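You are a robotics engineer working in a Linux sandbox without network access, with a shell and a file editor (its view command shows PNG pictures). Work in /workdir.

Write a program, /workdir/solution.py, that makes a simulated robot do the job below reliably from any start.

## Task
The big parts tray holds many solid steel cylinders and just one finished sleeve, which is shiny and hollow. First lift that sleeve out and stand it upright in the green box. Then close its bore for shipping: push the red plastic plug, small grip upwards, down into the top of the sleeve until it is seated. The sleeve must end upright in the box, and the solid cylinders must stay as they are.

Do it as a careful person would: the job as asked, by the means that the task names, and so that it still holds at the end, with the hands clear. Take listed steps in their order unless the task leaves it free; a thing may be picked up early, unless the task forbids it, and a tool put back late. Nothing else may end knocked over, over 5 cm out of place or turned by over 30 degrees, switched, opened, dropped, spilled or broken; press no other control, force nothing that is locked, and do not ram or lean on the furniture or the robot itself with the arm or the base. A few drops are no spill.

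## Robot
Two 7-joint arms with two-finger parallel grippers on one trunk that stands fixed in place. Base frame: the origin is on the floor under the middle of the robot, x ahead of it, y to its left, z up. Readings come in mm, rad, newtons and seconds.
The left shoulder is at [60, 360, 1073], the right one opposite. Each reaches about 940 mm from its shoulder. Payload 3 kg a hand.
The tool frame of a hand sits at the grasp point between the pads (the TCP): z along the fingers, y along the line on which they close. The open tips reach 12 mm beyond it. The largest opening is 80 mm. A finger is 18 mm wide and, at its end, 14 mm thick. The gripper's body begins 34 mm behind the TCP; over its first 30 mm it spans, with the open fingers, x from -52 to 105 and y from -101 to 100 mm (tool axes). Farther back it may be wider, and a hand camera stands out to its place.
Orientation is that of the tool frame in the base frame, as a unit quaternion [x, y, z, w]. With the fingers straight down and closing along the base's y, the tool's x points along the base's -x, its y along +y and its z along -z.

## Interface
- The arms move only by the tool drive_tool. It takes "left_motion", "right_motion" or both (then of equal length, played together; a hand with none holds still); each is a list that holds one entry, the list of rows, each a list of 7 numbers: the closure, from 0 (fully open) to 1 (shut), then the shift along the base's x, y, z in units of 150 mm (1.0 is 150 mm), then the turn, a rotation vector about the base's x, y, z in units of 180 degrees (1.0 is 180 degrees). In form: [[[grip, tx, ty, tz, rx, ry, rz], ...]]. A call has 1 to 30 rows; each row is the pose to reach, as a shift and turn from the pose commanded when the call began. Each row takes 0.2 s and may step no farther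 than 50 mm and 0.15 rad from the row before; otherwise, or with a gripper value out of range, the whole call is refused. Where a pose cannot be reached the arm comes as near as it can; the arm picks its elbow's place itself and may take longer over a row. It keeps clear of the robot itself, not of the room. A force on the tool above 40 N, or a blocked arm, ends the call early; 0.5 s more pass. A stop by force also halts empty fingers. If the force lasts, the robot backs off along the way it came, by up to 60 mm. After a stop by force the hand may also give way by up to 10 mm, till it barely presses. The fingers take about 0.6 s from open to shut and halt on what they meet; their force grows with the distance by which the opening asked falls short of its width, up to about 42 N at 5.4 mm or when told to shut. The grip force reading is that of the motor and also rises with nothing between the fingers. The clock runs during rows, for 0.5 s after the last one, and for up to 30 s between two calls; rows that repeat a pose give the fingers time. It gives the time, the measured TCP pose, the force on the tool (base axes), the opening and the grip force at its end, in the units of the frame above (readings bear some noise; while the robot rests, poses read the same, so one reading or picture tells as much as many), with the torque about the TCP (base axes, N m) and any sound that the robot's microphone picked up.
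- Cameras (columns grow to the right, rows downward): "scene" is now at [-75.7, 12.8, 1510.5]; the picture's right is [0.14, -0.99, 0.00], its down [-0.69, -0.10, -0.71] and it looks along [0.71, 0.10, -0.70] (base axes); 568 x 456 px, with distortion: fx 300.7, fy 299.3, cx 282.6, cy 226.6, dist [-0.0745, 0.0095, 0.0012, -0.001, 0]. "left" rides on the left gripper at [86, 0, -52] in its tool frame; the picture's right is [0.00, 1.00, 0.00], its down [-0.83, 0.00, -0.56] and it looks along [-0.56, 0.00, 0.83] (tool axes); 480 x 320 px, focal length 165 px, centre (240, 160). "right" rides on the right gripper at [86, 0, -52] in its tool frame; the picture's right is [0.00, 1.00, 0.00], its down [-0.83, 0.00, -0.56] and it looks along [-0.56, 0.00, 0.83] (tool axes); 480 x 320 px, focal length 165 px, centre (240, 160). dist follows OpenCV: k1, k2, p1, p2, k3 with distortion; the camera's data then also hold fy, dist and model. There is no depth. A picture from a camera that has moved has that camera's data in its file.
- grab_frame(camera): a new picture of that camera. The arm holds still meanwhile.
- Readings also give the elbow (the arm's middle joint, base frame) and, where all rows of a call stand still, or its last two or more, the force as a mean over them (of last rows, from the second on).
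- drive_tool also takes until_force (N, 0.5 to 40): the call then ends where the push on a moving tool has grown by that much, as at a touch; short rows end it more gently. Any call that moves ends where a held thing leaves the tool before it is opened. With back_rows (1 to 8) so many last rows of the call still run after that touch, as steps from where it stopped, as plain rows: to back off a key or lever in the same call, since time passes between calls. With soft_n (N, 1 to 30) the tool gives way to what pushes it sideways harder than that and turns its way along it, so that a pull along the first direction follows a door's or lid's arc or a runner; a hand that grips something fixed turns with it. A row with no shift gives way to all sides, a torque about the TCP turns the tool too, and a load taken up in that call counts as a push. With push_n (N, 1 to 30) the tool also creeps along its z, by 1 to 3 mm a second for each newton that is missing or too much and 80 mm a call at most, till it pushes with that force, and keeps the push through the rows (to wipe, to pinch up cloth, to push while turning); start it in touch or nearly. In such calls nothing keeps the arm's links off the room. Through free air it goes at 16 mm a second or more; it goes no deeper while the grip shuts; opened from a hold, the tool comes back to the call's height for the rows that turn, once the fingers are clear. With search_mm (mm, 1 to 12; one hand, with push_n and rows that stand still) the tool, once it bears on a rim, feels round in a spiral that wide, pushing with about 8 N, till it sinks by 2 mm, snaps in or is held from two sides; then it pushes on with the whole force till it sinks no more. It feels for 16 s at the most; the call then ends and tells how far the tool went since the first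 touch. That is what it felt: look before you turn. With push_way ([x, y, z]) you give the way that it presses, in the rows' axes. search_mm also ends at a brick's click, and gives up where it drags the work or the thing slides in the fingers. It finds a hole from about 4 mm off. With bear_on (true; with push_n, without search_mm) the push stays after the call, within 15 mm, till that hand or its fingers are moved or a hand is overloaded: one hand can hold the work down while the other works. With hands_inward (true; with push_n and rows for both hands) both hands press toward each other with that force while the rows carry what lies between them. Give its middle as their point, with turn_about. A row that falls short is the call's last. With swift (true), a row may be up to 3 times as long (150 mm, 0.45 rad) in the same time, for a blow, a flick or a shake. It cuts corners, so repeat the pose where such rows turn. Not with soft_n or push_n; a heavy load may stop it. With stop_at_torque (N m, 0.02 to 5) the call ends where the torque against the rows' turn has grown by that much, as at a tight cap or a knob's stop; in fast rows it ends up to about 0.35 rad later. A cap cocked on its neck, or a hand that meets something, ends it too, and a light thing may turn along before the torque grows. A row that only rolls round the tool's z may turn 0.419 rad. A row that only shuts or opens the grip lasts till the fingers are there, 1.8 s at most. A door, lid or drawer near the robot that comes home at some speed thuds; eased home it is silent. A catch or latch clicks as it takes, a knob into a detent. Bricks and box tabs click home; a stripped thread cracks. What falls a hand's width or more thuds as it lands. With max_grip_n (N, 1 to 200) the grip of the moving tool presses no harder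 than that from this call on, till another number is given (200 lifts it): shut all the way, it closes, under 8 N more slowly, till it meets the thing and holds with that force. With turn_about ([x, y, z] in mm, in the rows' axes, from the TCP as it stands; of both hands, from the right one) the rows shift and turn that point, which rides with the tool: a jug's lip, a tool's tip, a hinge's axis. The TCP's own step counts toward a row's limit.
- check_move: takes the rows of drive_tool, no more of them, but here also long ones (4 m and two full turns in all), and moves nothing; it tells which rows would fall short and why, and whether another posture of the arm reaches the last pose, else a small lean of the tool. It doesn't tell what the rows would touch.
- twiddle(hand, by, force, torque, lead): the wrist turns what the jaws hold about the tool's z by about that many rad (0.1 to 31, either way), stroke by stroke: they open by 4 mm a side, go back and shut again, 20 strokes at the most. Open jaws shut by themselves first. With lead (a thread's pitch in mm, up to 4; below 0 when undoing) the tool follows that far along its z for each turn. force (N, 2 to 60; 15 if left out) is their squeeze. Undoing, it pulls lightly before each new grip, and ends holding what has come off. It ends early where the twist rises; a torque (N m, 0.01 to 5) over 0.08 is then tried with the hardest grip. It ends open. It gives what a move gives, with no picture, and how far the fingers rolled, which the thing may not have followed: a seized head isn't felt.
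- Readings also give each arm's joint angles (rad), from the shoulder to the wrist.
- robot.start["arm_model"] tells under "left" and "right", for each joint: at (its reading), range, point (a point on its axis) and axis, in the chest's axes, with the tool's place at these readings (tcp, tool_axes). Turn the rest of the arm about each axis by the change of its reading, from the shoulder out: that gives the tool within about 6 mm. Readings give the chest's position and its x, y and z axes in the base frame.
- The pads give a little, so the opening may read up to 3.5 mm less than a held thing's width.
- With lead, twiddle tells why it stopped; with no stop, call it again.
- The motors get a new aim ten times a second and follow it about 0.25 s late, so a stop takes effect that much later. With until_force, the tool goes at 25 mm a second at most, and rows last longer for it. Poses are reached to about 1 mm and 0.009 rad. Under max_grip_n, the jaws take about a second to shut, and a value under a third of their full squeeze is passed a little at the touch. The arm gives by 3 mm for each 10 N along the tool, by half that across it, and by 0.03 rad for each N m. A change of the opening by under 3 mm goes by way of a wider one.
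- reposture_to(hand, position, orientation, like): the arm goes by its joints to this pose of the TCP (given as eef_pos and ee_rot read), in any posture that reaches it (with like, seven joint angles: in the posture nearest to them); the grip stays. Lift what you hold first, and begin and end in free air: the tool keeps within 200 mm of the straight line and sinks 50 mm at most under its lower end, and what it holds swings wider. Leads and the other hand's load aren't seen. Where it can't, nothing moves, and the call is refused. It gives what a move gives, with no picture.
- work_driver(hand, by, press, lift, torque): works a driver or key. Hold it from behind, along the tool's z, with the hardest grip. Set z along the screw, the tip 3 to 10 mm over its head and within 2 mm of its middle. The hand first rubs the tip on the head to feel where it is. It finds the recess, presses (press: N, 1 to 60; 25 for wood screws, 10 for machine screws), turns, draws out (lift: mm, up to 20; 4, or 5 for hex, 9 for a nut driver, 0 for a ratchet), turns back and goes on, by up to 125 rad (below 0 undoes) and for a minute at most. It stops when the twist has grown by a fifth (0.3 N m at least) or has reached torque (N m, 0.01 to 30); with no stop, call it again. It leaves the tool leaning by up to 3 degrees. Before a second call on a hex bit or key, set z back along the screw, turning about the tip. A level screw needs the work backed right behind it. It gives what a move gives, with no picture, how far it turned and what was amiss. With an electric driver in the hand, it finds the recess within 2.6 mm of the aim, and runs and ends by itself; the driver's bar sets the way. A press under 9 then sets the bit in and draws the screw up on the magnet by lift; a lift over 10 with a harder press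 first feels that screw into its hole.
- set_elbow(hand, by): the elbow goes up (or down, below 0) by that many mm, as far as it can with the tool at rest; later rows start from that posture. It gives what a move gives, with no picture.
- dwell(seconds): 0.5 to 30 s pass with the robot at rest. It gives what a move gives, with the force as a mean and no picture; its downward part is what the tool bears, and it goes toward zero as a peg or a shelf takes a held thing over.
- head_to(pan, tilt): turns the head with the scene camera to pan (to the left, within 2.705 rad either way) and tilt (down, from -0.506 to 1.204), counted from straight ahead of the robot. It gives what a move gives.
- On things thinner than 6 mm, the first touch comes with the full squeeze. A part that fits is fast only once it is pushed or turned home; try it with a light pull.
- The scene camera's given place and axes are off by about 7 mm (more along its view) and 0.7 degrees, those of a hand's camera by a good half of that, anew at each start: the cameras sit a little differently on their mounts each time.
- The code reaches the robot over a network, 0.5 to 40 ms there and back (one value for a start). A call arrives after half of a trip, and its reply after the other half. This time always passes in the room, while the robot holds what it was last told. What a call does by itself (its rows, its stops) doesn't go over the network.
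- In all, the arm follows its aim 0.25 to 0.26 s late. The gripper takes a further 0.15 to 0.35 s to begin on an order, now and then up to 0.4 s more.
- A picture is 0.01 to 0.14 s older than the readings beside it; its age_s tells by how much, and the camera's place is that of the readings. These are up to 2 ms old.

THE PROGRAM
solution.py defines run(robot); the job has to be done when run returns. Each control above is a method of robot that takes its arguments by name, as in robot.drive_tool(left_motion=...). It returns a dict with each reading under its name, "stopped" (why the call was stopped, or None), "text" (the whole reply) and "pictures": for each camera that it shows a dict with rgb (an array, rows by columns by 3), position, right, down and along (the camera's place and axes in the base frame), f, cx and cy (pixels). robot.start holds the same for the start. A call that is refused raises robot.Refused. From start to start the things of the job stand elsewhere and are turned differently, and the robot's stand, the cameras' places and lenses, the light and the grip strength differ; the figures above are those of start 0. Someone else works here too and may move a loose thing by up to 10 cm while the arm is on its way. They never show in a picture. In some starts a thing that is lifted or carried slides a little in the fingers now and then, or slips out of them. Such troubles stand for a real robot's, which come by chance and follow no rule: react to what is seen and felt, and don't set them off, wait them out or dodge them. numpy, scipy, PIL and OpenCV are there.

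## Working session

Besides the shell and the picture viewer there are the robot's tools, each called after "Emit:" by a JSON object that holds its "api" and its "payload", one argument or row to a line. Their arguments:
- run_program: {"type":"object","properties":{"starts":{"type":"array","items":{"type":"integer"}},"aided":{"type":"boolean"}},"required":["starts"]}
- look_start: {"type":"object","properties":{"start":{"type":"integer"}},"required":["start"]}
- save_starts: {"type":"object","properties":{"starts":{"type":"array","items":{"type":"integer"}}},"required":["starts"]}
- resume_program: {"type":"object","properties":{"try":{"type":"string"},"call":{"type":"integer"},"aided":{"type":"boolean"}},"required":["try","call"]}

Start 0 reads:
clock: 0.0
left_eef_pos: [639.2, 160.5, 1028.1]
left_ee_rot: [0.0, 1.0, 0.0, 0.0]
left_wrist_force: [0.6, 0.0, -0.2]
left_torque: [0.04, 0.02, 0.03]
left_opening: 80.1
left_grip_force: 0.1
left_joint angles: [0.272, 0.232, 0.065, 1.878, -0.017, 1.031, 0.344]
left_elbow: [204.0, 313.8, 1360.7]
right_eef_pos: [592.1, -295.0, 997.3]
right_ee_rot: [0.0, 1.0, 0.0, 0.0]
right_wrist_force: [1.0, 0.6, -0.4]
right_torque: [-0.02, -0.02, -0.01]
right_opening: 80.1
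right_grip_force: 0.1
right_joint angles: [0.093, 0.052, 0.03, 2.206, -0.002, 0.883, 0.124]
right_elbow: [160.3, -348.2, 1384.3]
chest position: [0.0, -0.0, 1072.9]
chest axes: [[1.0, 0.0, 0.0], [0.0, 1.0, 0.0], [0.0, 0.0, 1.0]]
head pan, tilt: [0.145, 0.775]
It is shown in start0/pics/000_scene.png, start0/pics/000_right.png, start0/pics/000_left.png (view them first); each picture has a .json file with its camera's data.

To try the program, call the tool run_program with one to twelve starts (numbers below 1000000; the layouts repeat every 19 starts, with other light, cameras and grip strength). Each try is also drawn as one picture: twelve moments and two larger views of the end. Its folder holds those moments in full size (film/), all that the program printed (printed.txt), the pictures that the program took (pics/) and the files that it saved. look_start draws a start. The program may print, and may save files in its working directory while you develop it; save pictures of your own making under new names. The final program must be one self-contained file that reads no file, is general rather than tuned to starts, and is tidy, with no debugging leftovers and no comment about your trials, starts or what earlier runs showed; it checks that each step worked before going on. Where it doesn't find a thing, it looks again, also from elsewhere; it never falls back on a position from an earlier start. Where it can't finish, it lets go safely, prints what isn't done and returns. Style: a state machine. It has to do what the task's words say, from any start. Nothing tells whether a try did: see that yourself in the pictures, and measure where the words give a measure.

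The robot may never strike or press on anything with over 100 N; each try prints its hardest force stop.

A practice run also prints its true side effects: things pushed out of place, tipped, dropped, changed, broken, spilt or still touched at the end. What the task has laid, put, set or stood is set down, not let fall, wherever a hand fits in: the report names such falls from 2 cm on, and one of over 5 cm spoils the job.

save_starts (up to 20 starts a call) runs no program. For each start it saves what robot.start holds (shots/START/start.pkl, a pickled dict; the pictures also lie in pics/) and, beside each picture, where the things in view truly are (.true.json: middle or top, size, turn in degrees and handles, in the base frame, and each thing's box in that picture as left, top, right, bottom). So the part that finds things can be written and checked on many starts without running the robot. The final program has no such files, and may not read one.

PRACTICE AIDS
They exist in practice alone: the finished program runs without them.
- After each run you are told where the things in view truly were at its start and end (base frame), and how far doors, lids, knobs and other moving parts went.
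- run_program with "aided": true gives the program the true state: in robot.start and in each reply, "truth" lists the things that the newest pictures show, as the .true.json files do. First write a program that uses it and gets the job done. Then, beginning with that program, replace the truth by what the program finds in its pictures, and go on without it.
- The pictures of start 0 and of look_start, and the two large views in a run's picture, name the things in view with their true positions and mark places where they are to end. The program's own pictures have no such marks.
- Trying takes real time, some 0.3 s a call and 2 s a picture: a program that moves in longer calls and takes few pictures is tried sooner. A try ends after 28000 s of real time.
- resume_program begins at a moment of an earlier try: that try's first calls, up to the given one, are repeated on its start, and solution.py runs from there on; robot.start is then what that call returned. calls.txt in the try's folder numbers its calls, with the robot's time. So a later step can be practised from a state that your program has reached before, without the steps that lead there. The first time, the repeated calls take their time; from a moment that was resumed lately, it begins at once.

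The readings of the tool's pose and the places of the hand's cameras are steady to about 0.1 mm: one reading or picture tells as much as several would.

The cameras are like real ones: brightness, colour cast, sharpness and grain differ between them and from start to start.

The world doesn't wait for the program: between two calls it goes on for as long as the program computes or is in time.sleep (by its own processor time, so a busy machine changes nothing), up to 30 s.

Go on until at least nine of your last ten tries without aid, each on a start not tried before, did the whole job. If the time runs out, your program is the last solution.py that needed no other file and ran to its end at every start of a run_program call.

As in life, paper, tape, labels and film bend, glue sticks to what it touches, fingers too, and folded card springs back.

```bash
cd /workdir; ls -laR . | head -50; cat start0/pics/*.json; python3 -V; nproc; python3 -c "import cv2, scipy, numpy; print(cv2.__version__, scipy.__version__, numpy.__version__)"
```

```text
.:
total 16
drwxr-xr-x  4 agent agent 4096 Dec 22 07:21 .
drwxr-xr-x 22 root  root  4096 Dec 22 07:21 ..
drwxr-xr-x  2 agent agent 4096 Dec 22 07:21 pics
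drwxr-xr-x  3 agent agent 4096 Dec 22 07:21 start0

./pics:
total 8
drwxr-xr-x 2 agent agent 4096 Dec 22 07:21 .
drwxr-xr-x 4 agent agent 4096 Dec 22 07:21 ..

./start0:
total 12
drwxr-xr-x 3 agent agent 4096 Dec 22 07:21 .
drwxr-xr-x 4 agent agent 4096 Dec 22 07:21 ..
drwxr-xr-x 2 agent agent 4096 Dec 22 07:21 pics

./start0/pics:
total 812
drwxr-xr-x 2 agent agent   4096 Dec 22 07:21 .
drwxr-xr-x 3 agent agent   4096 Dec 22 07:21 ..
-rw-r--r-- 1 agent agent    189 Jan  1  1970 000_left.json
-rw-r--r-- 1 agent agent 241501 Jan  1  1970 000_left.png
-rw-r--r-- 1 agent agent    193 Jan  1  1970 000_right.json
-rw-r--r-- 1 agent agent 230154 Jan  1  1970 000_right.png
-rw-r--r-- 1 agent agent    273 Jan  1  1970 000_scene.json
-rw-r--r-- 1 agent agent 333065 Jan  1  1970 000_scene.png
{"position": [553.0, 160.0, 1079.8], "right": [-0.0013, 1.0, -0.0], "down": [0.827, 0.0011, 0.5623], "along": [0.5623, 0.0007, -0.827], "f": 164.7, "cx": 240.0, "cy": 160.0, "age_s": 0.044}{"position": [505.7, -294.8, 1049.6], "right": [-0.0013, 1.0, -0.0005], "down": [0.827, 0.0013, 0.5622], "along": [0.5622, 0.0004, -0.827], "f": 164.7, "cx": 240.0, "cy": 160.0, "age_s": 0.037}{"position": [-75.7, 12.8, 1510.5], "right": [0.1442, -0.9896, 0.0], "down": [-0.6929, -0.1009, -0.7139], "along": [0.7064, 0.1029, -0.7002], "f": 300.7, "cx": 282.6, "cy": 226.6, "fy": 299.3, "dist": [-0.0745, 0.0095, 0.0012, -0.001, 0], "model": "radial", "age_s": 0.051}Python 3.13.15
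2
4.12.0 1.16.1 2.3.5
```

View /workdir/start0/pics/000_scene.png

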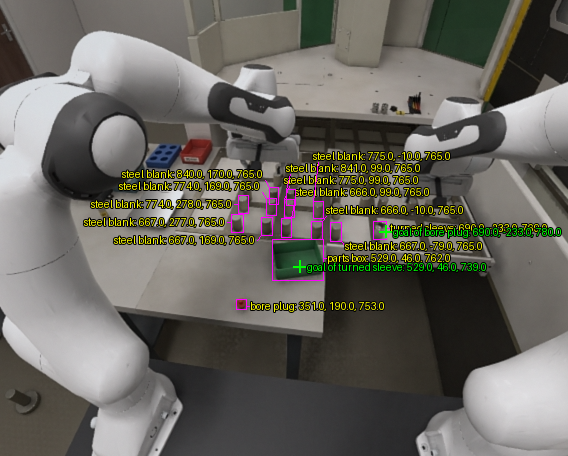

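View /workdir/start0/pics/000_right.png

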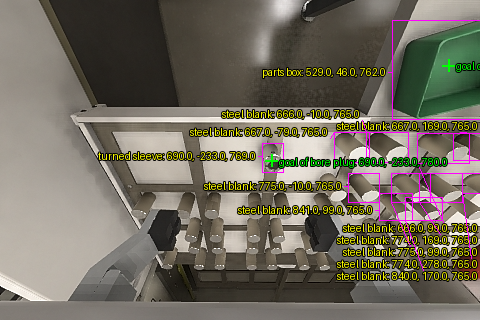

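View /workdir/start0/pics/000_left.png

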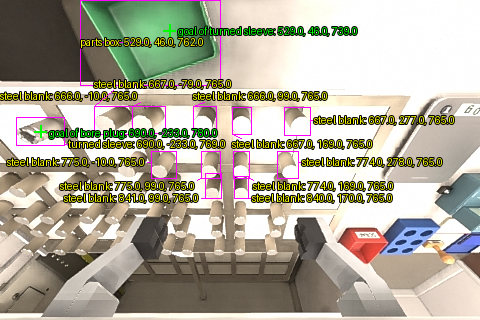

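Emit:
{"api": "save_starts", "payload": {
  "starts": [0,1,2,3,4,5,6,7,8,9,10,11,12,13,14,15,16,17,18]
}}

```text
shots/0: start.pkl, pics/000_scene.true.json, pics/000_right.true.json, pics/000_left.true.json
shots/1: start.pkl, pics/000_scene.true.json, pics/000_right.true.json, pics/000_left.true.json
shots/2: start.pkl, pics/000_scene.true.json, pics/000_right.true.json, pics/000_left.true.json
shots/3: start.pkl, pics/000_scene.true.json, pics/000_right.true.json, pics/000_left.true.json
shots/4: start.pkl, pics/000_scene.true.json, pics/000_right.true.json, pics/000_left.true.json
shots/5: start.pkl, pics/000_scene.true.json, pics/000_right.true.json, pics/000_left.true.json
shots/6: start.pkl, pics/000_scene.true.json, pics/000_right.true.json, pics/000_left.true.json
shots/7: start.pkl, pics/000_scene.true.json, pics/000_right.true.json, pics/000_left.true.json
shots/8: start.pkl, pics/000_scene.true.json, pics/000_right.true.json, pics/000_left.true.json
shots/9: start.pkl, pics/000_scene.true.json, pics/000_right.true.json, pics/000_left.true.json
shots/10: start.pkl, pics/000_scene.true.json, pics/000_right.true.json, pics/000_left.true.json
shots/11: start.pkl, pics/000_scene.true.json, pics/000_right.true.json, pics/000_left.true.json
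shots/12: start.pkl, pics/000_scene.true.json, pics/000_right.true.json, pics/000_left.true.json
shots/13: start.pkl, pics/000_scene.true.json, pics/000_right.true.json, pics/000_left.true.json
shots/14: start.pkl, pics/000_scene.true.json, pics/000_right.true.json, pics/000_left.true.json
shots/15: start.pkl, pics/000_scene.true.json, pics/000_right.true.json, pics/000_left.true.json
shots/16: start.pkl, pics/000_scene.true.json, pics/000_right.true.json, pics/000_left.true.json
shots/17: start.pkl, pics/000_scene.true.json, pics/000_right.true.json, pics/000_left.true.json
shots/18: start.pkl, pics/000_scene.true.json, pics/000_right.true.json, pics/000_left.true.json
```

```bash
cd /workdir; ls shots/0 shots/0/pics; cat shots/0/pics/000_scene.true.json; python3 -c "
import pickle
s=pickle.load(open('shots/0/start.pkl','rb'))
for k,v in s.items():
    if k=='pictures':
        for c,p in v.items(): print(c,{a:(b if a!='rgb' else b.shape) for a,b in p.items()})
    else: print(k,':',v)
"
```

```text
shots/0:
pics
start.pkl

shots/0/pics:
000_left.json
000_left.png
000_left.true.json
000_right.json
000_right.png
000_right.true.json
000_scene.json
000_scene.png
000_scene.true.json
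{"time_s": 0.0, "things": [{"name": "turned sleeve", "centre": [690.0, -233.0, 769.0], "size": [34.0, 34.0, 58.0], "yaw": -88.0, "tilt": 0, "foot_top_z": [740.0, 798.0], "box": [373, 221, 386, 239]}, {"name": "pass box", "top": [529.0, 46.0, 739.0], "size": [144.0, 104.0], "yaw": 106.0}, {"name": "bore plug", "centre": [351.0, 190.0, 753.0], "size": [30.0, 30.0, 36.0], "yaw": 3.0, "tilt": 0, "foot_top_z": [735.0, 771.0], "box": [236, 299, 246, 309]}, {"name": "sleeve bore", "top": [690.0, -233.0, 780.0], "size": [22.0, 22.0], "yaw": -172.0}, {"name": "steel blank", "centre": [667.0, 169.0, 765.0], "size": [35.0, 35.0, 60.0], "yaw": 123.0, "tilt": 0, "foot_top_z": [735.0, 795.0], "box": [261, 217, 272, 235]}, {"name": "steel blank", "centre": [666.0, 99.0, 765.0], "size": [35.0, 35.0, 60.0], "yaw": 153.0, "tilt": 0, "foot_top_z": [735.0, 795.0], "box": [281, 218, 291, 237]}, {"name": "steel blank", "centre": [667.0, 277.0, 765.0], "size": [35.0, 35.0, 60.0], "yaw": -68.0, "tilt": 0, "foot_top_z": [735.0, 795.0], "box": [231, 214, 243, 232]}, {"name": "steel blank", "centre": [774.0, 169.0, 765.0], "size": [35.0, 35.0, 60.0], "yaw": -58.0, "tilt": 0, "foot_top_z": [735.0, 795.0], "box": [266, 198, 276, 215]}, {"name": "steel blank", "centre": [775.0, 99.0, 765.0], "size": [35.0, 35.0, 60.0], "yaw": -33.0, "tilt": 0, "foot_top_z": [735.0, 795.0], "box": [284, 199, 294, 217]}, {"name": "steel blank", "centre": [666.0, -10.0, 765.0], "size": [35.0, 35.0, 60.0], "yaw": -166.0, "tilt": 0, "foot_top_z": [735.0, 795.0], "box": [311, 221, 322, 239]}, {"name": "steel blank", "centre": [774.0, 278.0, 765.0], "size": [35.0, 35.0, 60.0], "yaw": -100.0, "tilt": 0, "foot_top_z": [735.0, 795.0], "box": [238, 195, 248, 213]}, {"name": "parts box", "centre": [529.0, 46.0, 762.0], "size": [150.0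, 110.0, 55.0], "yaw": 106.0, "tilt": 0, "foot_top_z": [735.0, 790.0], "box": [272, 239, 323, 280]}, {"name": "steel blank", "centre": [667.0, -79.0, 765.0], "size": [35.0, 35.0, 60.0], "yaw": 84.0, "tilt": 0, "foot_top_z": [735.0, 795.0], "box": [330, 222, 341, 241]}, {"name": "steel blank", "centre": [840.0, 170.0, 765.0], "size": [35.0, 35.0, 60.0], "yaw": 119.0, "tilt": 0, "foot_top_z": [735.0, 795.0], "box": [269, 187, 278, 204]}, {"name": "steel blank", "centre": [841.0, 99.0, 765.0], "size": [35.0, 35.0, 60.0], "yaw": -144.0, "tilt": 0, "foot_top_z": [735.0, 795.0], "box": [286, 189, 295, 205]}, {"name": "steel blank", "centre": [775.0, -10.0, 765.0], "size": [35.0, 35.0, 60.0], "yaw": 91.0, "tilt": 0, "foot_top_z": [735.0, 795.0], "box": [313, 201, 323, 218]}]}stopped : None
text : clock: 0.0
left_eef_pos: [639.2, 160.5, 1028.1]
left_ee_rot: [0.0, 1.0, 0.0, 0.0]
left_wrist_force: [0.6, 0.0, -0.2]
left_torque: [0.04, 0.02, 0.03]
left_opening: 80.1
left_grip_force: 0.1
left_joint angles: [0.272, 0.232, 0.065, 1.878, -0.017, 1.031, 0.344]
left_elbow: [204.0, 313.8, 1360.7]
right_eef_pos: [592.1, -295.0, 997.3]
right_ee_rot: [0.0, 1.0, 0.0, 0.0]
right_wrist_force: [1.0, 0.6, -0.4]
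right_torque: [-0.02, -0.02, -0.01]
right_opening: 80.1
right_grip_force: 0.1
right_joint angles: [0.093, 0.052, 0.03, 2.206, -0.002, 0.883, 0.124]
right_elbow: [160.3, -348.2, 1384.3]
chest position: [0.0, -0.0, 1072.9]
chest axes: [[1.0, 0.0, 0.0], [0.0, 1.0, 0.0], [0.0, 0.0, 1.0]]
head pan, tilt: [0.145, 0.775]
clock : 0.0
left_eef_pos : [639.2, 160.5, 1028.1]
left_ee_rot : [0.0, 1.0, 0.0, 0.0]
left_wrist_force : [0.6, 0.0, -0.2]
left_torque : [0.04, 0.02, 0.03]
left_opening : 80.1
left_grip_force : 0.1
left_joint angles : [0.272, 0.232, 0.065, 1.878, -0.017, 1.031, 0.344]
left_elbow : [204.0, 313.8, 1360.7]
right_eef_pos : [592.1, -295.0, 997.3]
right_ee_rot : [0.0, 1.0, 0.0, 0.0]
right_wrist_force : [1.0, 0.6, -0.4]
right_torque : [-0.02, -0.02, -0.01]
right_opening : 80.1
right_grip_force : 0.1
right_joint angles : [0.093, 0.052, 0.03, 2.206, -0.002, 0.883, 0.124]
right_elbow : [160.3, -348.2, 1384.3]
chest position : [0.0, -0.0, 1072.9]
chest axes : [[1.0, 0.0, 0.0], [0.0, 1.0, 0.0], [0.0, 0.0, 1.0]]
head pan, tilt : [0.145, 0.775]
scene {'position': array([ -75.7,   12.8, 1510.5]), 'right': array([ 0.1442, -0.9896,  0.    ]), 'down': array([-0.6929, -0.1009, -0.7139]), 'along': array([ 0.7064,  0.1029, -0.7002]), 'f': 300.7, 'cx': 282.6, 'cy': 226.6, 'fy': 299.3, 'dist': array([-0.0745,  0.0095,  0.0012, -0.001 ,  0.    ]), 'model': 'radial', 'age_s': 0.051, 'rgb': (456, 568, 3)}
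right {'position': array([ 505.7, -294.8, 1049.6]), 'right': array([-1.3e-03,  1.0e+00, -5.0e-04]), 'down': array([0.827 , 0.0013, 0.5622]), 'along': array([ 5.622e-01,  4.000e-04, -8.270e-01]), 'f': 164.7, 'cx': 240.0, 'cy': 160.0, 'age_s': 0.037, 'rgb': (320, 480, 3)}
left {'position': array([ 553. ,  160. , 1079.8]), 'right': array([-0.0013,  1.    , -0.    ]), 'down': array([0.827 , 0.0011, 0.5623]), 'along': array([ 5.623e-01,  7.000e-04, -8.270e-01]), 'f': 164.7, 'cx': 240.0, 'cy': 160.0, 'age_s': 0.044, 'rgb': (320, 480, 3)}
arm_model : {'left': {'at': [0.27245, 0.2323, 0.06388, 1.87815, -0.0171, 1.03149, 0.34331], 'range': [[-2.86234, 2.86234], [-1.72788, 1.72788], [-2.86234, 2.86234], [0.10472, 3.03687], [-2.86234, 2.86234], [-0.57596, 3.12414], [-3.64774, 2.07694]], 'point': [[60.0, 360.0, 0.0], [60.0, 360.0, 0.0], [130.1, 340.4, 307.5], [205.8, 313.8, 288.6], [556.5, 189.9, 162.2], [556.5, 189.9, 162.2], [639.3, 160.3, 55.2]], 'axis': [[0.0, 0.0, -1.0], [0.2691, 0.9631, 0.0], [-0.2217, 0.0619, -0.9731], [0.3283, 0.9445, -0.0147], [-0.808, 0.2889, 0.5135], [0.3366, 0.9416, 0.0], [-0.0001, 0.0, 1.0]], 'slides': [False, False, False, False, False, False, False], 'tcp': [639.3, 160.3, -44.8], 'tool_axes': [[-1.0, 0.0, -0.0001], [0.0, 1.0, 0.0], [0.0001, 0.0, -1.0]]}, 'right': {'at': [0.0918, 0.05219, 0.03019, 2.20645, -0.00209, 0.88314, 0.12322], 'range': [[-2.86234, 2.86234], [-1.72788, 1.72788], [-2.86234, 2.86234], [0.10472, 3.03687], [-2.86234, 2.86234], [-0.57596, 3.12414], [-3.64774, 2.07694]], 'point': [[60.0, -360.0, 0.0], [60.0, -360.0, 0.0], [76.4, -358.5, 315.6], [158.2, -348.5, 311.3], [504.6, -305.7, 131.3], [504.6, -305.7, 131.3], [592.0, -294.9, 24.3]], 'axis': [[0.0, 0.0, 1.0], [-0.0917, 0.9958, 0.0], [0.0519, 0.0048, 0.9986], [-0.1216, 0.9926, 0.0016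], [0.7669, 0.095, -0.6347], [-0.1229, 0.9924, -0.0001], [0.0, -0.0001, -1.0]], 'slides': [False, False, False, False, False, False, False], 'tcp': [592.0, -294.9, -75.7], 'tool_axes': [[-1.0, 0.0, 0.0], [0.0, 1.0, -0.0001], [0.0, -0.0001, -1.0]]}}
```

```bash
cd /workdir; cat > summ.py <<'E'
import json,pickle,sys,glob
for s in range(19):
    d={}
    for c in ['scene','left','right']:
        for t in json.load(open(f'shots/{s}/pics/000_{c}.true.json'))['things']:
            if t['name']=='steel blank': d.setdefault('bl',{})[tuple(t['centre'])]=t;continue
            d.setdefault(t['name'],[t,''])[1]+=c[0]
    st=pickle.load(open(f'shots/{s}/start.pkl','rb'))
    print(s,st['left_eef_pos'],st['right_eef_pos'],st['head pan, tilt'],st['chest position'])
    for k,v in d.items():
        if k=='bl': print('   blanks',len(v),list(v.values())[0]['size'],list(v.values())[0]['foot_top_z'],[ (int(a[0]),int(a[1])) for a in v]);continue
        t=v[0]; print('   ',k,v[1],t.get('centre',t.get('top')),t['size'],t['yaw'],t.get('tilt'),t.get('foot_top_z'))
E
python3 summ.py
python3 -c "
import cv2,numpy as np
for g in range(5):
    ims=[cv2.imread(f'shots/{s}/pics/000_scene.png') for s in range(g*4,min(19,g*4+4))]
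    while len(ims)<4: ims.append(ims[0]*0)
    im=np.vstack([np.hstack(ims[:2]),np.hstack(ims[2:])])
    cv2.imwrite(f'pics/sc{g}.png',cv2.resize(im,None,fx=1.5,fy=1.5,interpolation=cv2.INTER_CUBIC))
"
```

```text
0 [639.2, 160.5, 1028.1] [592.1, -295.0, 997.3] [0.145, 0.775] [0.0, -0.0, 1072.9]
    turned sleeve slr [690.0, -233.0, 769.0] [34.0, 34.0, 58.0] -88.0 0 [740.0, 798.0]
    pass box slr [529.0, 46.0, 739.0] [144.0, 104.0] 106.0 None None
    bore plug slr [351.0, 190.0, 753.0] [30.0, 30.0, 36.0] 3.0 0 [735.0, 771.0]
    sleeve bore slr [690.0, -233.0, 780.0] [22.0, 22.0] -172.0 None None
   blanks 11 [35.0, 35.0, 60.0] [735.0, 795.0] [(667, 169), (666, 99), (667, 277), (774, 169), (775, 99), (666, -10), (774, 278), (667, -79), (840, 170), (841, 99), (775, -10)]
    parts box slr [529.0, 46.0, 762.0] [150.0, 110.0, 55.0] 106.0 0 [735.0, 790.0]
1 [408.7, 38.9, 1044.7] [436.2, -428.1, 1082.0] [0.087, 0.829] [0.0, -0.1, 1072.8]
    turned sleeve slr [776.0, -413.0, 764.0] [34.0, 34.0, 58.0] -23.0 0 [735.0, 793.0]
    pass box slr [592.0, -44.0, 739.0] [144.0, 104.0] -10.0 None None
    bore plug slr [508.0, 93.0, 753.0] [30.0, 30.0, 36.0] -90.0 0 [735.0, 771.0]
    sleeve bore slr [776.0, -413.0, 775.0] [22.0, 22.0] -106.0 None None
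    parts box slr [592.0, -44.0, 762.0] [150.0, 110.0, 55.0] -10.0 0 [735.0, 790.0]
   blanks 4 [35.0, 35.0, 60.0] [735.0, 795.0] [(716, 49), (717, 119), (716, -60), (717, -129)]
2 [652.3, 211.5, 993.1] [472.4, -304.1, 993.7] [0.007, 0.798] [0.1, -0.0, 1073.1]
    turned sleeve slr [647.0, -375.0, 769.0] [34.0, 34.0, 58.0] 153.0 0 [740.0, 798.0]
    pass box slr [502.0, 143.0, 739.0] [144.0, 104.0] -68.0 None None
    bore plug slr [380.0, 322.0, 753.0] [30.0, 30.0, 36.0] 10.0 0 [735.0, 771.0]
    sleeve bore slr [647.0, -375.0, 780.0] [22.0, 22.0] 69.0 None None
   blanks 11 [35.0, 35.0, 60.0] [735.0, 795.0] [(667, 169), (667, 277), (666, 99), (774, 168), (774, 277), (775, 99), (840, 169), (840, 276), (841, 99), (666, -11), (775, -10)]
    parts box slr [502.0, 143.0, 762.0] [150.0, 110.0, 55.0] -68.0 0 [735.0, 790.0]
3 [566.3, 198.3, 1010.3] [637.0, -268.6, 1027.6] [0.161, 1.014] [-0.2, -0.1, 1073.0]
    turned sleeve slr [749.0, -317.0, 764.0] [34.0, 34.0, 58.0] 156.0 0 [735.0, 793.0]
    pass box slr [472.0, 113.0, 739.0] [144.0, 104.0] -138.0 None None
    bore plug slr [581.0, 289.0, 753.0] [30.0, 30.0, 36.0] -2.0 0 [735.0, 771.0]
    sleeve bore slr [749.0, -317.0, 775.0] [22.0, 22.0] 72.0 None None
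   blanks 11 [35.0, 35.0, 60.0] [735.0, 795.0] [(667, 219), (666, 149), (667, 327), (666, 39), (775, 218), (775, 149), (841, -317), (841, -210), (774, 327), (667, -29), (842, -388)]
    parts box slr [472.0, 113.0, 762.0] [150.0, 110.0, 55.0] -138.0 0 [735.0, 790.0]
4 [532.0, 73.6, 990.9] [491.4, -401.4, 1015.4] [-0.197, 0.857] [-0.0, -0.1, 1073.1]
    turned sleeve slr [673.0, -368.0, 764.0] [34.0, 34.0, 58.0] 117.0 0 [735.0, 793.0]
    pass box slr [374.0, 41.0, 739.0] [144.0, 104.0] 151.0 None None
    bore plug slr [400.0, 226.0, 753.0] [30.0, 30.0, 36.0] 168.0 0 [735.0, 771.0]
    sleeve bore slr [673.0, -368.0, 775.0] [22.0, 22.0] 34.0 None None
   blanks 11 [35.0, 35.0, 60.0] [735.0, 795.0] [(666, 49), (667, 119), (666, -60), (667, 227), (667, -129), (775, 49), (774, 119), (775, -60), (774, 228), (841, 49), (840, 120)]
    parts box slr [374.0, 41.0, 762.0] [150.0, 110.0, 55.0] 151.0 0 [735.0, 790.0]
5 [550.8, 265.7, 1076.6] [597.9, -170.8, 1082.9] [0.073, 0.805] [0.1, -0.1, 1073.1]
    turned sleeve slr [797.0, -208.0, 769.0] [34.0, 34.0, 58.0] 170.0 0 [740.0, 798.0]
    pass box slr [449.0, 260.0, 739.0] [144.0, 104.0] 108.0 None None
    bore plug slr [596.0, 337.0, 753.0] [30.0, 30.0, 36.0] -57.0 0 [735.0, 771.0]
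    sleeve bore slr [797.0, -208.0, 780.0] [22.0, 22.0] 86.0 None None
    parts box slr [449.0, 260.0, 762.0] [150.0, 110.0, 55.0] 108.0 0 [735.0, 790.0]
   blanks 11 [35.0, 35.0, 60.0] [735.0, 795.0] [(717, -79), (717, 277), (717, 169), (716, -11), (716, 99), (825, -81), (824, 277), (825, -10), (824, 168), (892, -189), (891, -260)]
6 [572.6, 198.4, 1002.1] [573.5, -308.0, 1035.5] [0.007, 0.712] [-0.1, 0.1, 1073.1]
    turned sleeve slr [742.0, -365.0, 769.0] [34.0, 34.0, 58.0] -175.0 0 [740.0, 798.0]
    pass box slr [497.0, 43.0, 739.0] [144.0, 104.0] 49.0 None None
    bore plug slr [669.0, 349.0, 753.0] [30.0, 30.0, 36.0] -71.0 0 [735.0, 771.0]
    sleeve bore slr [742.0, -365.0, 780.0] [22.0, 22.0] 101.0 None None
    parts box slr [497.0, 43.0, 762.0] [150.0, 110.0, 55.0] 49.0 0 [735.0, 790.0]
   blanks 11 [35.0, 35.0, 60.0] [735.0, 795.0] [(767, 169), (767, 277), (766, 98), (766, -11), (874, 168), (874, 277), (875, 99), (767, -79), (875, -10), (940, 169), (940, 276)]
7 [551.1, 131.7, 1087.4] [462.3, -315.3, 1071.6] [-0.215, 0.67] [-0.1, 0.1, 1072.9]
    turned sleeve slr [765.0, -348.0, 764.0] [34.0, 34.0, 58.0] 174.0 0 [735.0, 793.0]
    pass box slr [563.0, 143.0, 739.0] [144.0, 104.0] 159.0 None None
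    bore plug slr [534.0, 273.0, 753.0] [30.0, 30.0, 36.0] 31.0 0 [735.0, 771.0]
    sleeve bore slr [765.0, -348.0, 775.0] [22.0, 22.0] 91.0 None None
    parts box slr [563.0, 143.0, 762.0] [150.0, 110.0, 55.0] 159.0 0 [735.0, 790.0]
   blanks 4 [35.0, 35.0, 60.0] [735.0, 795.0] [(767, 119), (766, 48), (767, 227), (766, -61)]
8 [537.9, 307.6, 1027.2] [634.5, -239.8, 1089.2] [0.215, 0.857] [-0.1, -0.1, 1072.9]
    turned sleeve slr [745.0, -207.0, 764.0] [34.0, 34.0, 58.0] -3.0 0 [735.0, 793.0]
    pass box slr [470.0, 255.0, 739.0] [144.0, 104.0] -121.0 None None
    bore plug slr [636.0, 245.0, 753.0] [30.0, 30.0, 36.0] 143.0 0 [735.0, 771.0]
    sleeve bore slr [745.0, -207.0, 775.0] [22.0, 22.0] -87.0 None None
    parts box slr [470.0, 255.0, 762.0] [150.0, 110.0, 55.0] -121.0 0 [735.0, 790.0]
   blanks 11 [35.0, 35.0, 60.0] [735.0, 795.0] [(717, 327), (717, 219), (716, 149), (824, 327), (717, -29), (825, 218), (891, -210), (716, 39), (825, 149), (891, -317), (892, -139)]
9 [562.5, 236.3, 993.4] [511.3, -176.4, 1083.0] [0.286, 0.913] [0.1, -0.0, 1073.0]
    turned sleeve slr [680.0, -146.0, 764.0] [34.0, 34.0, 58.0] 131.0 0 [735.0, 793.0]
    pass box slr [512.0, 91.0, 739.0] [144.0, 104.0] -123.0 None None
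    bore plug slr [421.0, 215.0, 753.0] [30.0, 30.0, 36.0] -164.0 0 [735.0, 771.0]
    sleeve bore slr [680.0, -146.0, 775.0] [22.0, 22.0] 47.0 None None
   blanks 11 [35.0, 35.0, 60.0] [735.0, 795.0] [(667, 277), (667, 169), (666, 99), (774, 278), (774, 169), (775, 99), (666, -10), (840, 276), (840, 170), (667, -79), (841, 99)]
    parts box slr [512.0, 91.0, 762.0] [150.0, 110.0, 55.0] -123.0 0 [735.0, 790.0]
10 [570.5, 203.4, 1012.7] [364.8, -648.6, 1012.3] [0.272, 1.073] [-0.1, 0.1, 1073.0]
    turned sleeve slr [744.0, -174.0, 764.0] [34.0, 34.0, 58.0] 146.0 0 [735.0, 793.0]
    pass box slr [380.0, 81.0, 739.0] [144.0, 104.0] -171.0 None None
    bore plug slr [538.0, 246.0, 753.0] [30.0, 30.0, 36.0] 141.0 0 [735.0, 771.0]
    sleeve bore slr [744.0, -174.0, 775.0] [22.0, 22.0] 62.0 None None
   blanks 11 [35.0, 35.0, 60.0] [735.0, 795.0] [(667, 169), (667, 277), (666, 99), (774, 168), (774, 277), (775, 99), (666, -11), (840, 169), (840, 276), (841, 99), (775, -10)]
    parts box slr [380.0, 81.0, 762.0] [150.0, 110.0, 55.0] -171.0 0 [735.0, 790.0]
11 [408.3, 41.6, 1087.6] [498.8, -373.0, 1044.8] [-0.028, 0.897] [-0.1, -0.1, 1073.1]
    turned sleeve slr [716.0, -435.0, 764.0] [34.0, 34.0, 58.0] 165.0 0 [735.0, 793.0]
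    pass box slr [468.0, 218.0, 739.0] [144.0, 104.0] -73.0 None None
    bore plug slr [461.0, 57.0, 753.0] [30.0, 30.0, 36.0] 58.0 0 [735.0, 771.0]
    sleeve bore slr [716.0, -435.0, 775.0] [22.0, 22.0] 82.0 None None
    parts box slr [468.0, 218.0, 762.0] [150.0, 110.0, 55.0] -73.0 0 [735.0, 790.0]
   blanks 2 [35.0, 35.0, 60.0] [735.0, 795.0] [(716, -10), (716, 99)]
12 [587.3, 305.2, 1028.1] [648.9, -236.5, 1082.6] [0.077, 1.011] [0.0, 0.0, 1073.0]
    turned sleeve slr [784.0, -214.0, 769.0] [34.0, 34.0, 58.0] -123.0 0 [740.0, 798.0]
    pass box slr [613.0, 250.0, 739.0] [144.0, 104.0] 31.0 None None
    bore plug slr [435.0, 140.0, 753.0] [30.0, 30.0, 36.0] -153.0 0 [735.0, 771.0]
    sleeve bore slr [784.0, -214.0, 780.0] [22.0, 22.0] 153.0 None None
    parts box slr [613.0, 250.0, 762.0] [150.0, 110.0, 55.0] 31.0 0 [735.0, 790.0]
   blanks 10 [35.0, 35.0, 60.0] [735.0, 795.0] [(767, 277), (767, 169), (767, -79), (766, 98), (874, 277), (766, -11), (874, 168), (875, -81), (941, -260), (942, -189)]Traceback (most recent call last):
  File "/workdir/summ.py", line 12, in <module>
    t=v[0]; print('   ',k,v[1],t.get('centre',t.get('top')),t['size'],t['yaw'],t.get('tilt'),t.get('foot_top_z'))
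                                                            ~^^^^^^^^
KeyError: 'size'
```

View /workdir/pics/sc0.png

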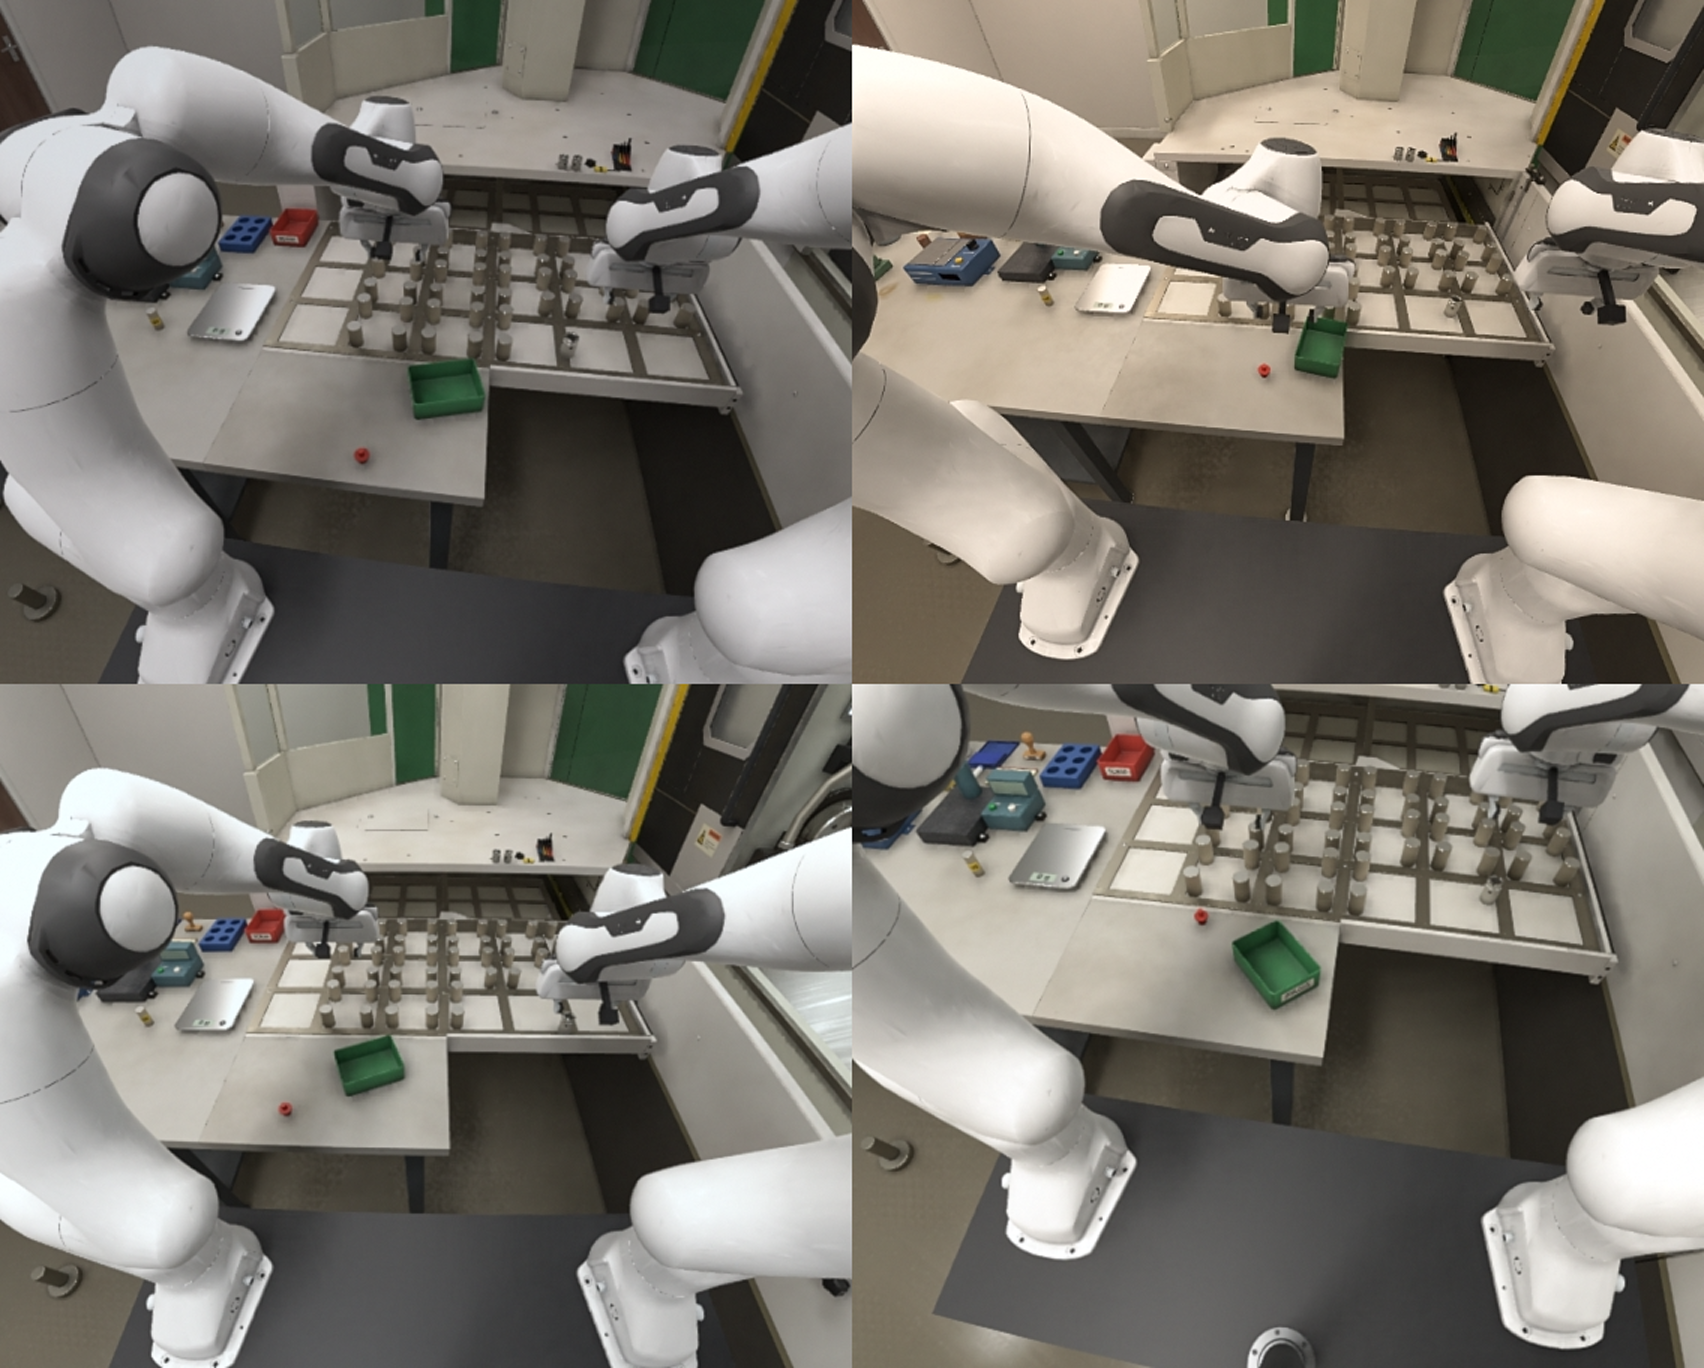

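```bash
cd /workdir; sed -i "s/t\['size'\],t\['yaw'\]/t.get('size'),t.get('yaw')/; s/range(19)/range(12,19)/" summ.py; python3 summ.py; grep -o '"name": "[^"]*"' -h shots/*/pics/*.true.json | sort | uniq -c; python3 - <<'E'
import json
for t in json.load(open('/workdir/shots/12/pics/000_scene.true.json'))['things']:
    if 'size' not in t: print(t)
E
```

```text
12 [587.3, 305.2, 1028.1] [648.9, -236.5, 1082.6] [0.077, 1.011] [0.0, 0.0, 1073.0]
    turned sleeve slr [784.0, -214.0, 769.0] [34.0, 34.0, 58.0] -123.0 0 [740.0, 798.0]
    pass box slr [613.0, 250.0, 739.0] [144.0, 104.0] 31.0 None None
    bore plug slr [435.0, 140.0, 753.0] [30.0, 30.0, 36.0] -153.0 0 [735.0, 771.0]
    sleeve bore slr [784.0, -214.0, 780.0] [22.0, 22.0] 153.0 None None
    parts box slr [613.0, 250.0, 762.0] [150.0, 110.0, 55.0] 31.0 0 [735.0, 790.0]
   blanks 10 [35.0, 35.0, 60.0] [735.0, 795.0] [(767, 277), (767, 169), (767, -79), (766, 98), (874, 277), (766, -11), (874, 168), (875, -81), (941, -260), (942, -189)]
    parts scale tare button slr [749.0, 575.0, 754.0] None None None None
13 [519.8, 173.0, 1059.2] [504.9, -268.8, 1025.6] [0.028, 0.777] [-0.0, 0.1, 1073.0]
    turned sleeve slr [685.0, -341.0, 764.0] [34.0, 34.0, 58.0] -54.0 0 [735.0, 793.0]
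    pass box slr [452.0, 84.0, 739.0] [144.0, 104.0] -102.0 None None
    bore plug slr [526.0, 267.0, 753.0] [30.0, 30.0, 36.0] 62.0 0 [735.0, 771.0]
    sleeve bore slr [685.0, -341.0, 775.0] [22.0, 22.0] -137.0 None None
    parts box slr [452.0, 84.0, 762.0] [150.0, 110.0, 55.0] -102.0 0 [735.0, 790.0]
   blanks 11 [35.0, 35.0, 60.0] [735.0, 795.0] [(667, 169), (666, 99), (667, 277), (667, -79), (666, -11), (774, 168), (775, 99), (774, 277), (775, -81), (841, -260), (775, -10)]
14 [671.7, 19.1, 997.0] [488.6, -482.6, 1076.7] [-0.246, 0.764] [0.1, -0.0, 1073.0]
    turned sleeve slr [691.0, -422.0, 769.0] [34.0, 34.0, 58.0] 86.0 0 [740.0, 798.0]
    pass box slr [565.0, 56.0, 739.0] [144.0, 104.0] -97.0 None None
    bore plug slr [416.0, 134.0, 753.0] [30.0, 30.0, 36.0] 82.0 0 [735.0, 771.0]
    sleeve bore slr [691.0, -422.0, 780.0] [22.0, 22.0] 3.0 None None
   blanks 11 [35.0, 35.0, 60.0] [735.0, 795.0] [(716, 49), (716, -60), (717, 119), (717, -129), (825, 49), (825, -60), (824, 119), (717, 227), (825, -131), (891, 49), (890, -59)]
    parts box slr [565.0, 56.0, 762.0] [150.0, 110.0, 55.0] -97.0 0 [735.0, 790.0]
15 [627.0, 196.3, 1054.7] [529.9, -301.1, 1077.9] [-0.042, 0.922] [-0.0, 0.1, 1072.9]
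    turned sleeve slr [749.0, -262.0, 764.0] [34.0, 34.0, 58.0] -66.0 0 [735.0, 793.0]
    pass box slr [485.0, 95.0, 739.0] [144.0, 104.0] 95.0 None None
    bore plug slr [493.0, 267.0, 753.0] [30.0, 30.0, 36.0] -71.0 0 [735.0, 771.0]
    sleeve bore slr [749.0, -262.0, 775.0] [22.0, 22.0] -150.0 None None
   blanks 11 [35.0, 35.0, 60.0] [735.0, 795.0] [(717, 169), (717, 277), (716, 99), (824, 169), (824, 278), (825, 99), (716, -10), (890, 170), (890, 276), (891, 99), (825, -10)]
    parts box slr [485.0, 95.0, 762.0] [150.0, 110.0, 55.0] 95.0 0 [735.0, 790.0]
16 [584.3, 271.1, 1002.2] [528.2, -229.1, 1057.9] [0.131, 0.946] [0.2, 0.1, 1073.1]
    turned sleeve slr [773.0, -209.0, 769.0] [34.0, 34.0, 58.0] -141.0 0 [740.0, 798.0]
    pass box slr [458.0, 23.0, 739.0] [144.0, 104.0] 59.0 None None
    bore plug slr [478.0, 421.0, 753.0] [30.0, 30.0, 36.0] -108.0 0 [735.0, 771.0]
    sleeve bore slr [773.0, -209.0, 780.0] [22.0, 22.0] 136.0 None None
   blanks 10 [35.0, 35.0, 60.0] [735.0, 795.0] [(717, 277), (717, 169), (716, 99), (824, 278), (824, 169), (825, 99), (717, -79), (890, 276), (716, -10), (890, 170)]
    parts box slr [458.0, 23.0, 762.0] [150.0, 110.0, 55.0] 59.0 0 [735.0, 790.0]
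    parts scale tare button slr [699.0, 575.0, 754.0] None None None None
17 [532.4, 226.8, 1079.8] [645.1, -259.2, 1054.7] [0.033, 0.787] [-0.0, 0.1, 1072.8]
    turned sleeve slr [873.0, -198.0, 764.0] [34.0, 34.0, 58.0] 124.0 0 [735.0, 793.0]
    pass box slr [583.0, 131.0, 739.0] [144.0, 104.0] -58.0 None None
    bore plug slr [518.0, 377.0, 753.0] [30.0, 30.0, 36.0] 58.0 0 [735.0, 771.0]
    sleeve bore slr [873.0, -198.0, 775.0] [22.0, 22.0] 41.0 None None
   blanks 11 [35.0, 35.0, 60.0] [735.0, 795.0] [(767, -129), (766, -61), (875, -131), (767, 227), (767, 119), (942, -239), (941, -310), (875, -60), (766, 48), (941, -130), (941, -417)]
    parts box slr [583.0, 131.0, 762.0] [150.0, 110.0, 55.0] -58.0 0 [735.0, 790.0]
18 [670.0, 200.5, 1034.2] [496.5, -346.7, 1070.9] [-0.161, 0.963] [0.2, 0.0, 1073.0]
    turned sleeve slr [792.0, -361.0, 764.0] [34.0, 34.0, 58.0] 59.0 0 [735.0, 793.0]
    pass box slr [631.0, 133.0, 739.0] [144.0, 104.0] 120.0 None None
    bore plug slr [479.0, 172.0, 753.0] [30.0, 30.0, 36.0] 52.0 0 [735.0, 771.0]
    sleeve bore slr [792.0, -361.0, 775.0] [22.0, 22.0] -25.0 None None
   blanks 11 [35.0, 35.0, 60.0] [735.0, 795.0] [(767, 169), (767, 277), (766, 99), (874, 169), (874, 278), (875, 99), (766, -10), (940, 170), (940, 276), (941, 99), (875, -10)]
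    parts box slr [631.0, 133.0, 762.0] [150.0, 110.0, 55.0] 120.0 0 [735.0, 790.0]
     57 "name": "bore plug"
     57 "name": "parts box"
      6 "name": "parts scale tare button"
     57 "name": "pass box"
     57 "name": "sleeve bore"
    552 "name": "steel blank"
     57 "name": "turned sleeve"
{'name': 'parts scale tare button', 'centre': [749.0, 575.0, 754.0], 'handles': [[749.0, 575.0, 756.0]], 'moves': 'slides', 'axis': [0.0, 0.0, -1.0], 'now': -0.0, 'shut_open': [0.0, 2.0]}
```

```bash
cd /workdir; python3 -c "
import cv2,numpy as np
ims=[]
for s in [0,1,2,3,5,9]:
    ims.append(cv2.imread(f'shots/{s}/pics/000_right.png'))
im=np.vstack([np.hstack(ims[i:i+2]) for i in (0,2,4)])
cv2.imwrite('pics/r.png',cv2.resize(im,None,fx=1.6,fy=1.6,interpolation=cv2.INTER_CUBIC))
"
```

```text
(no output)
```

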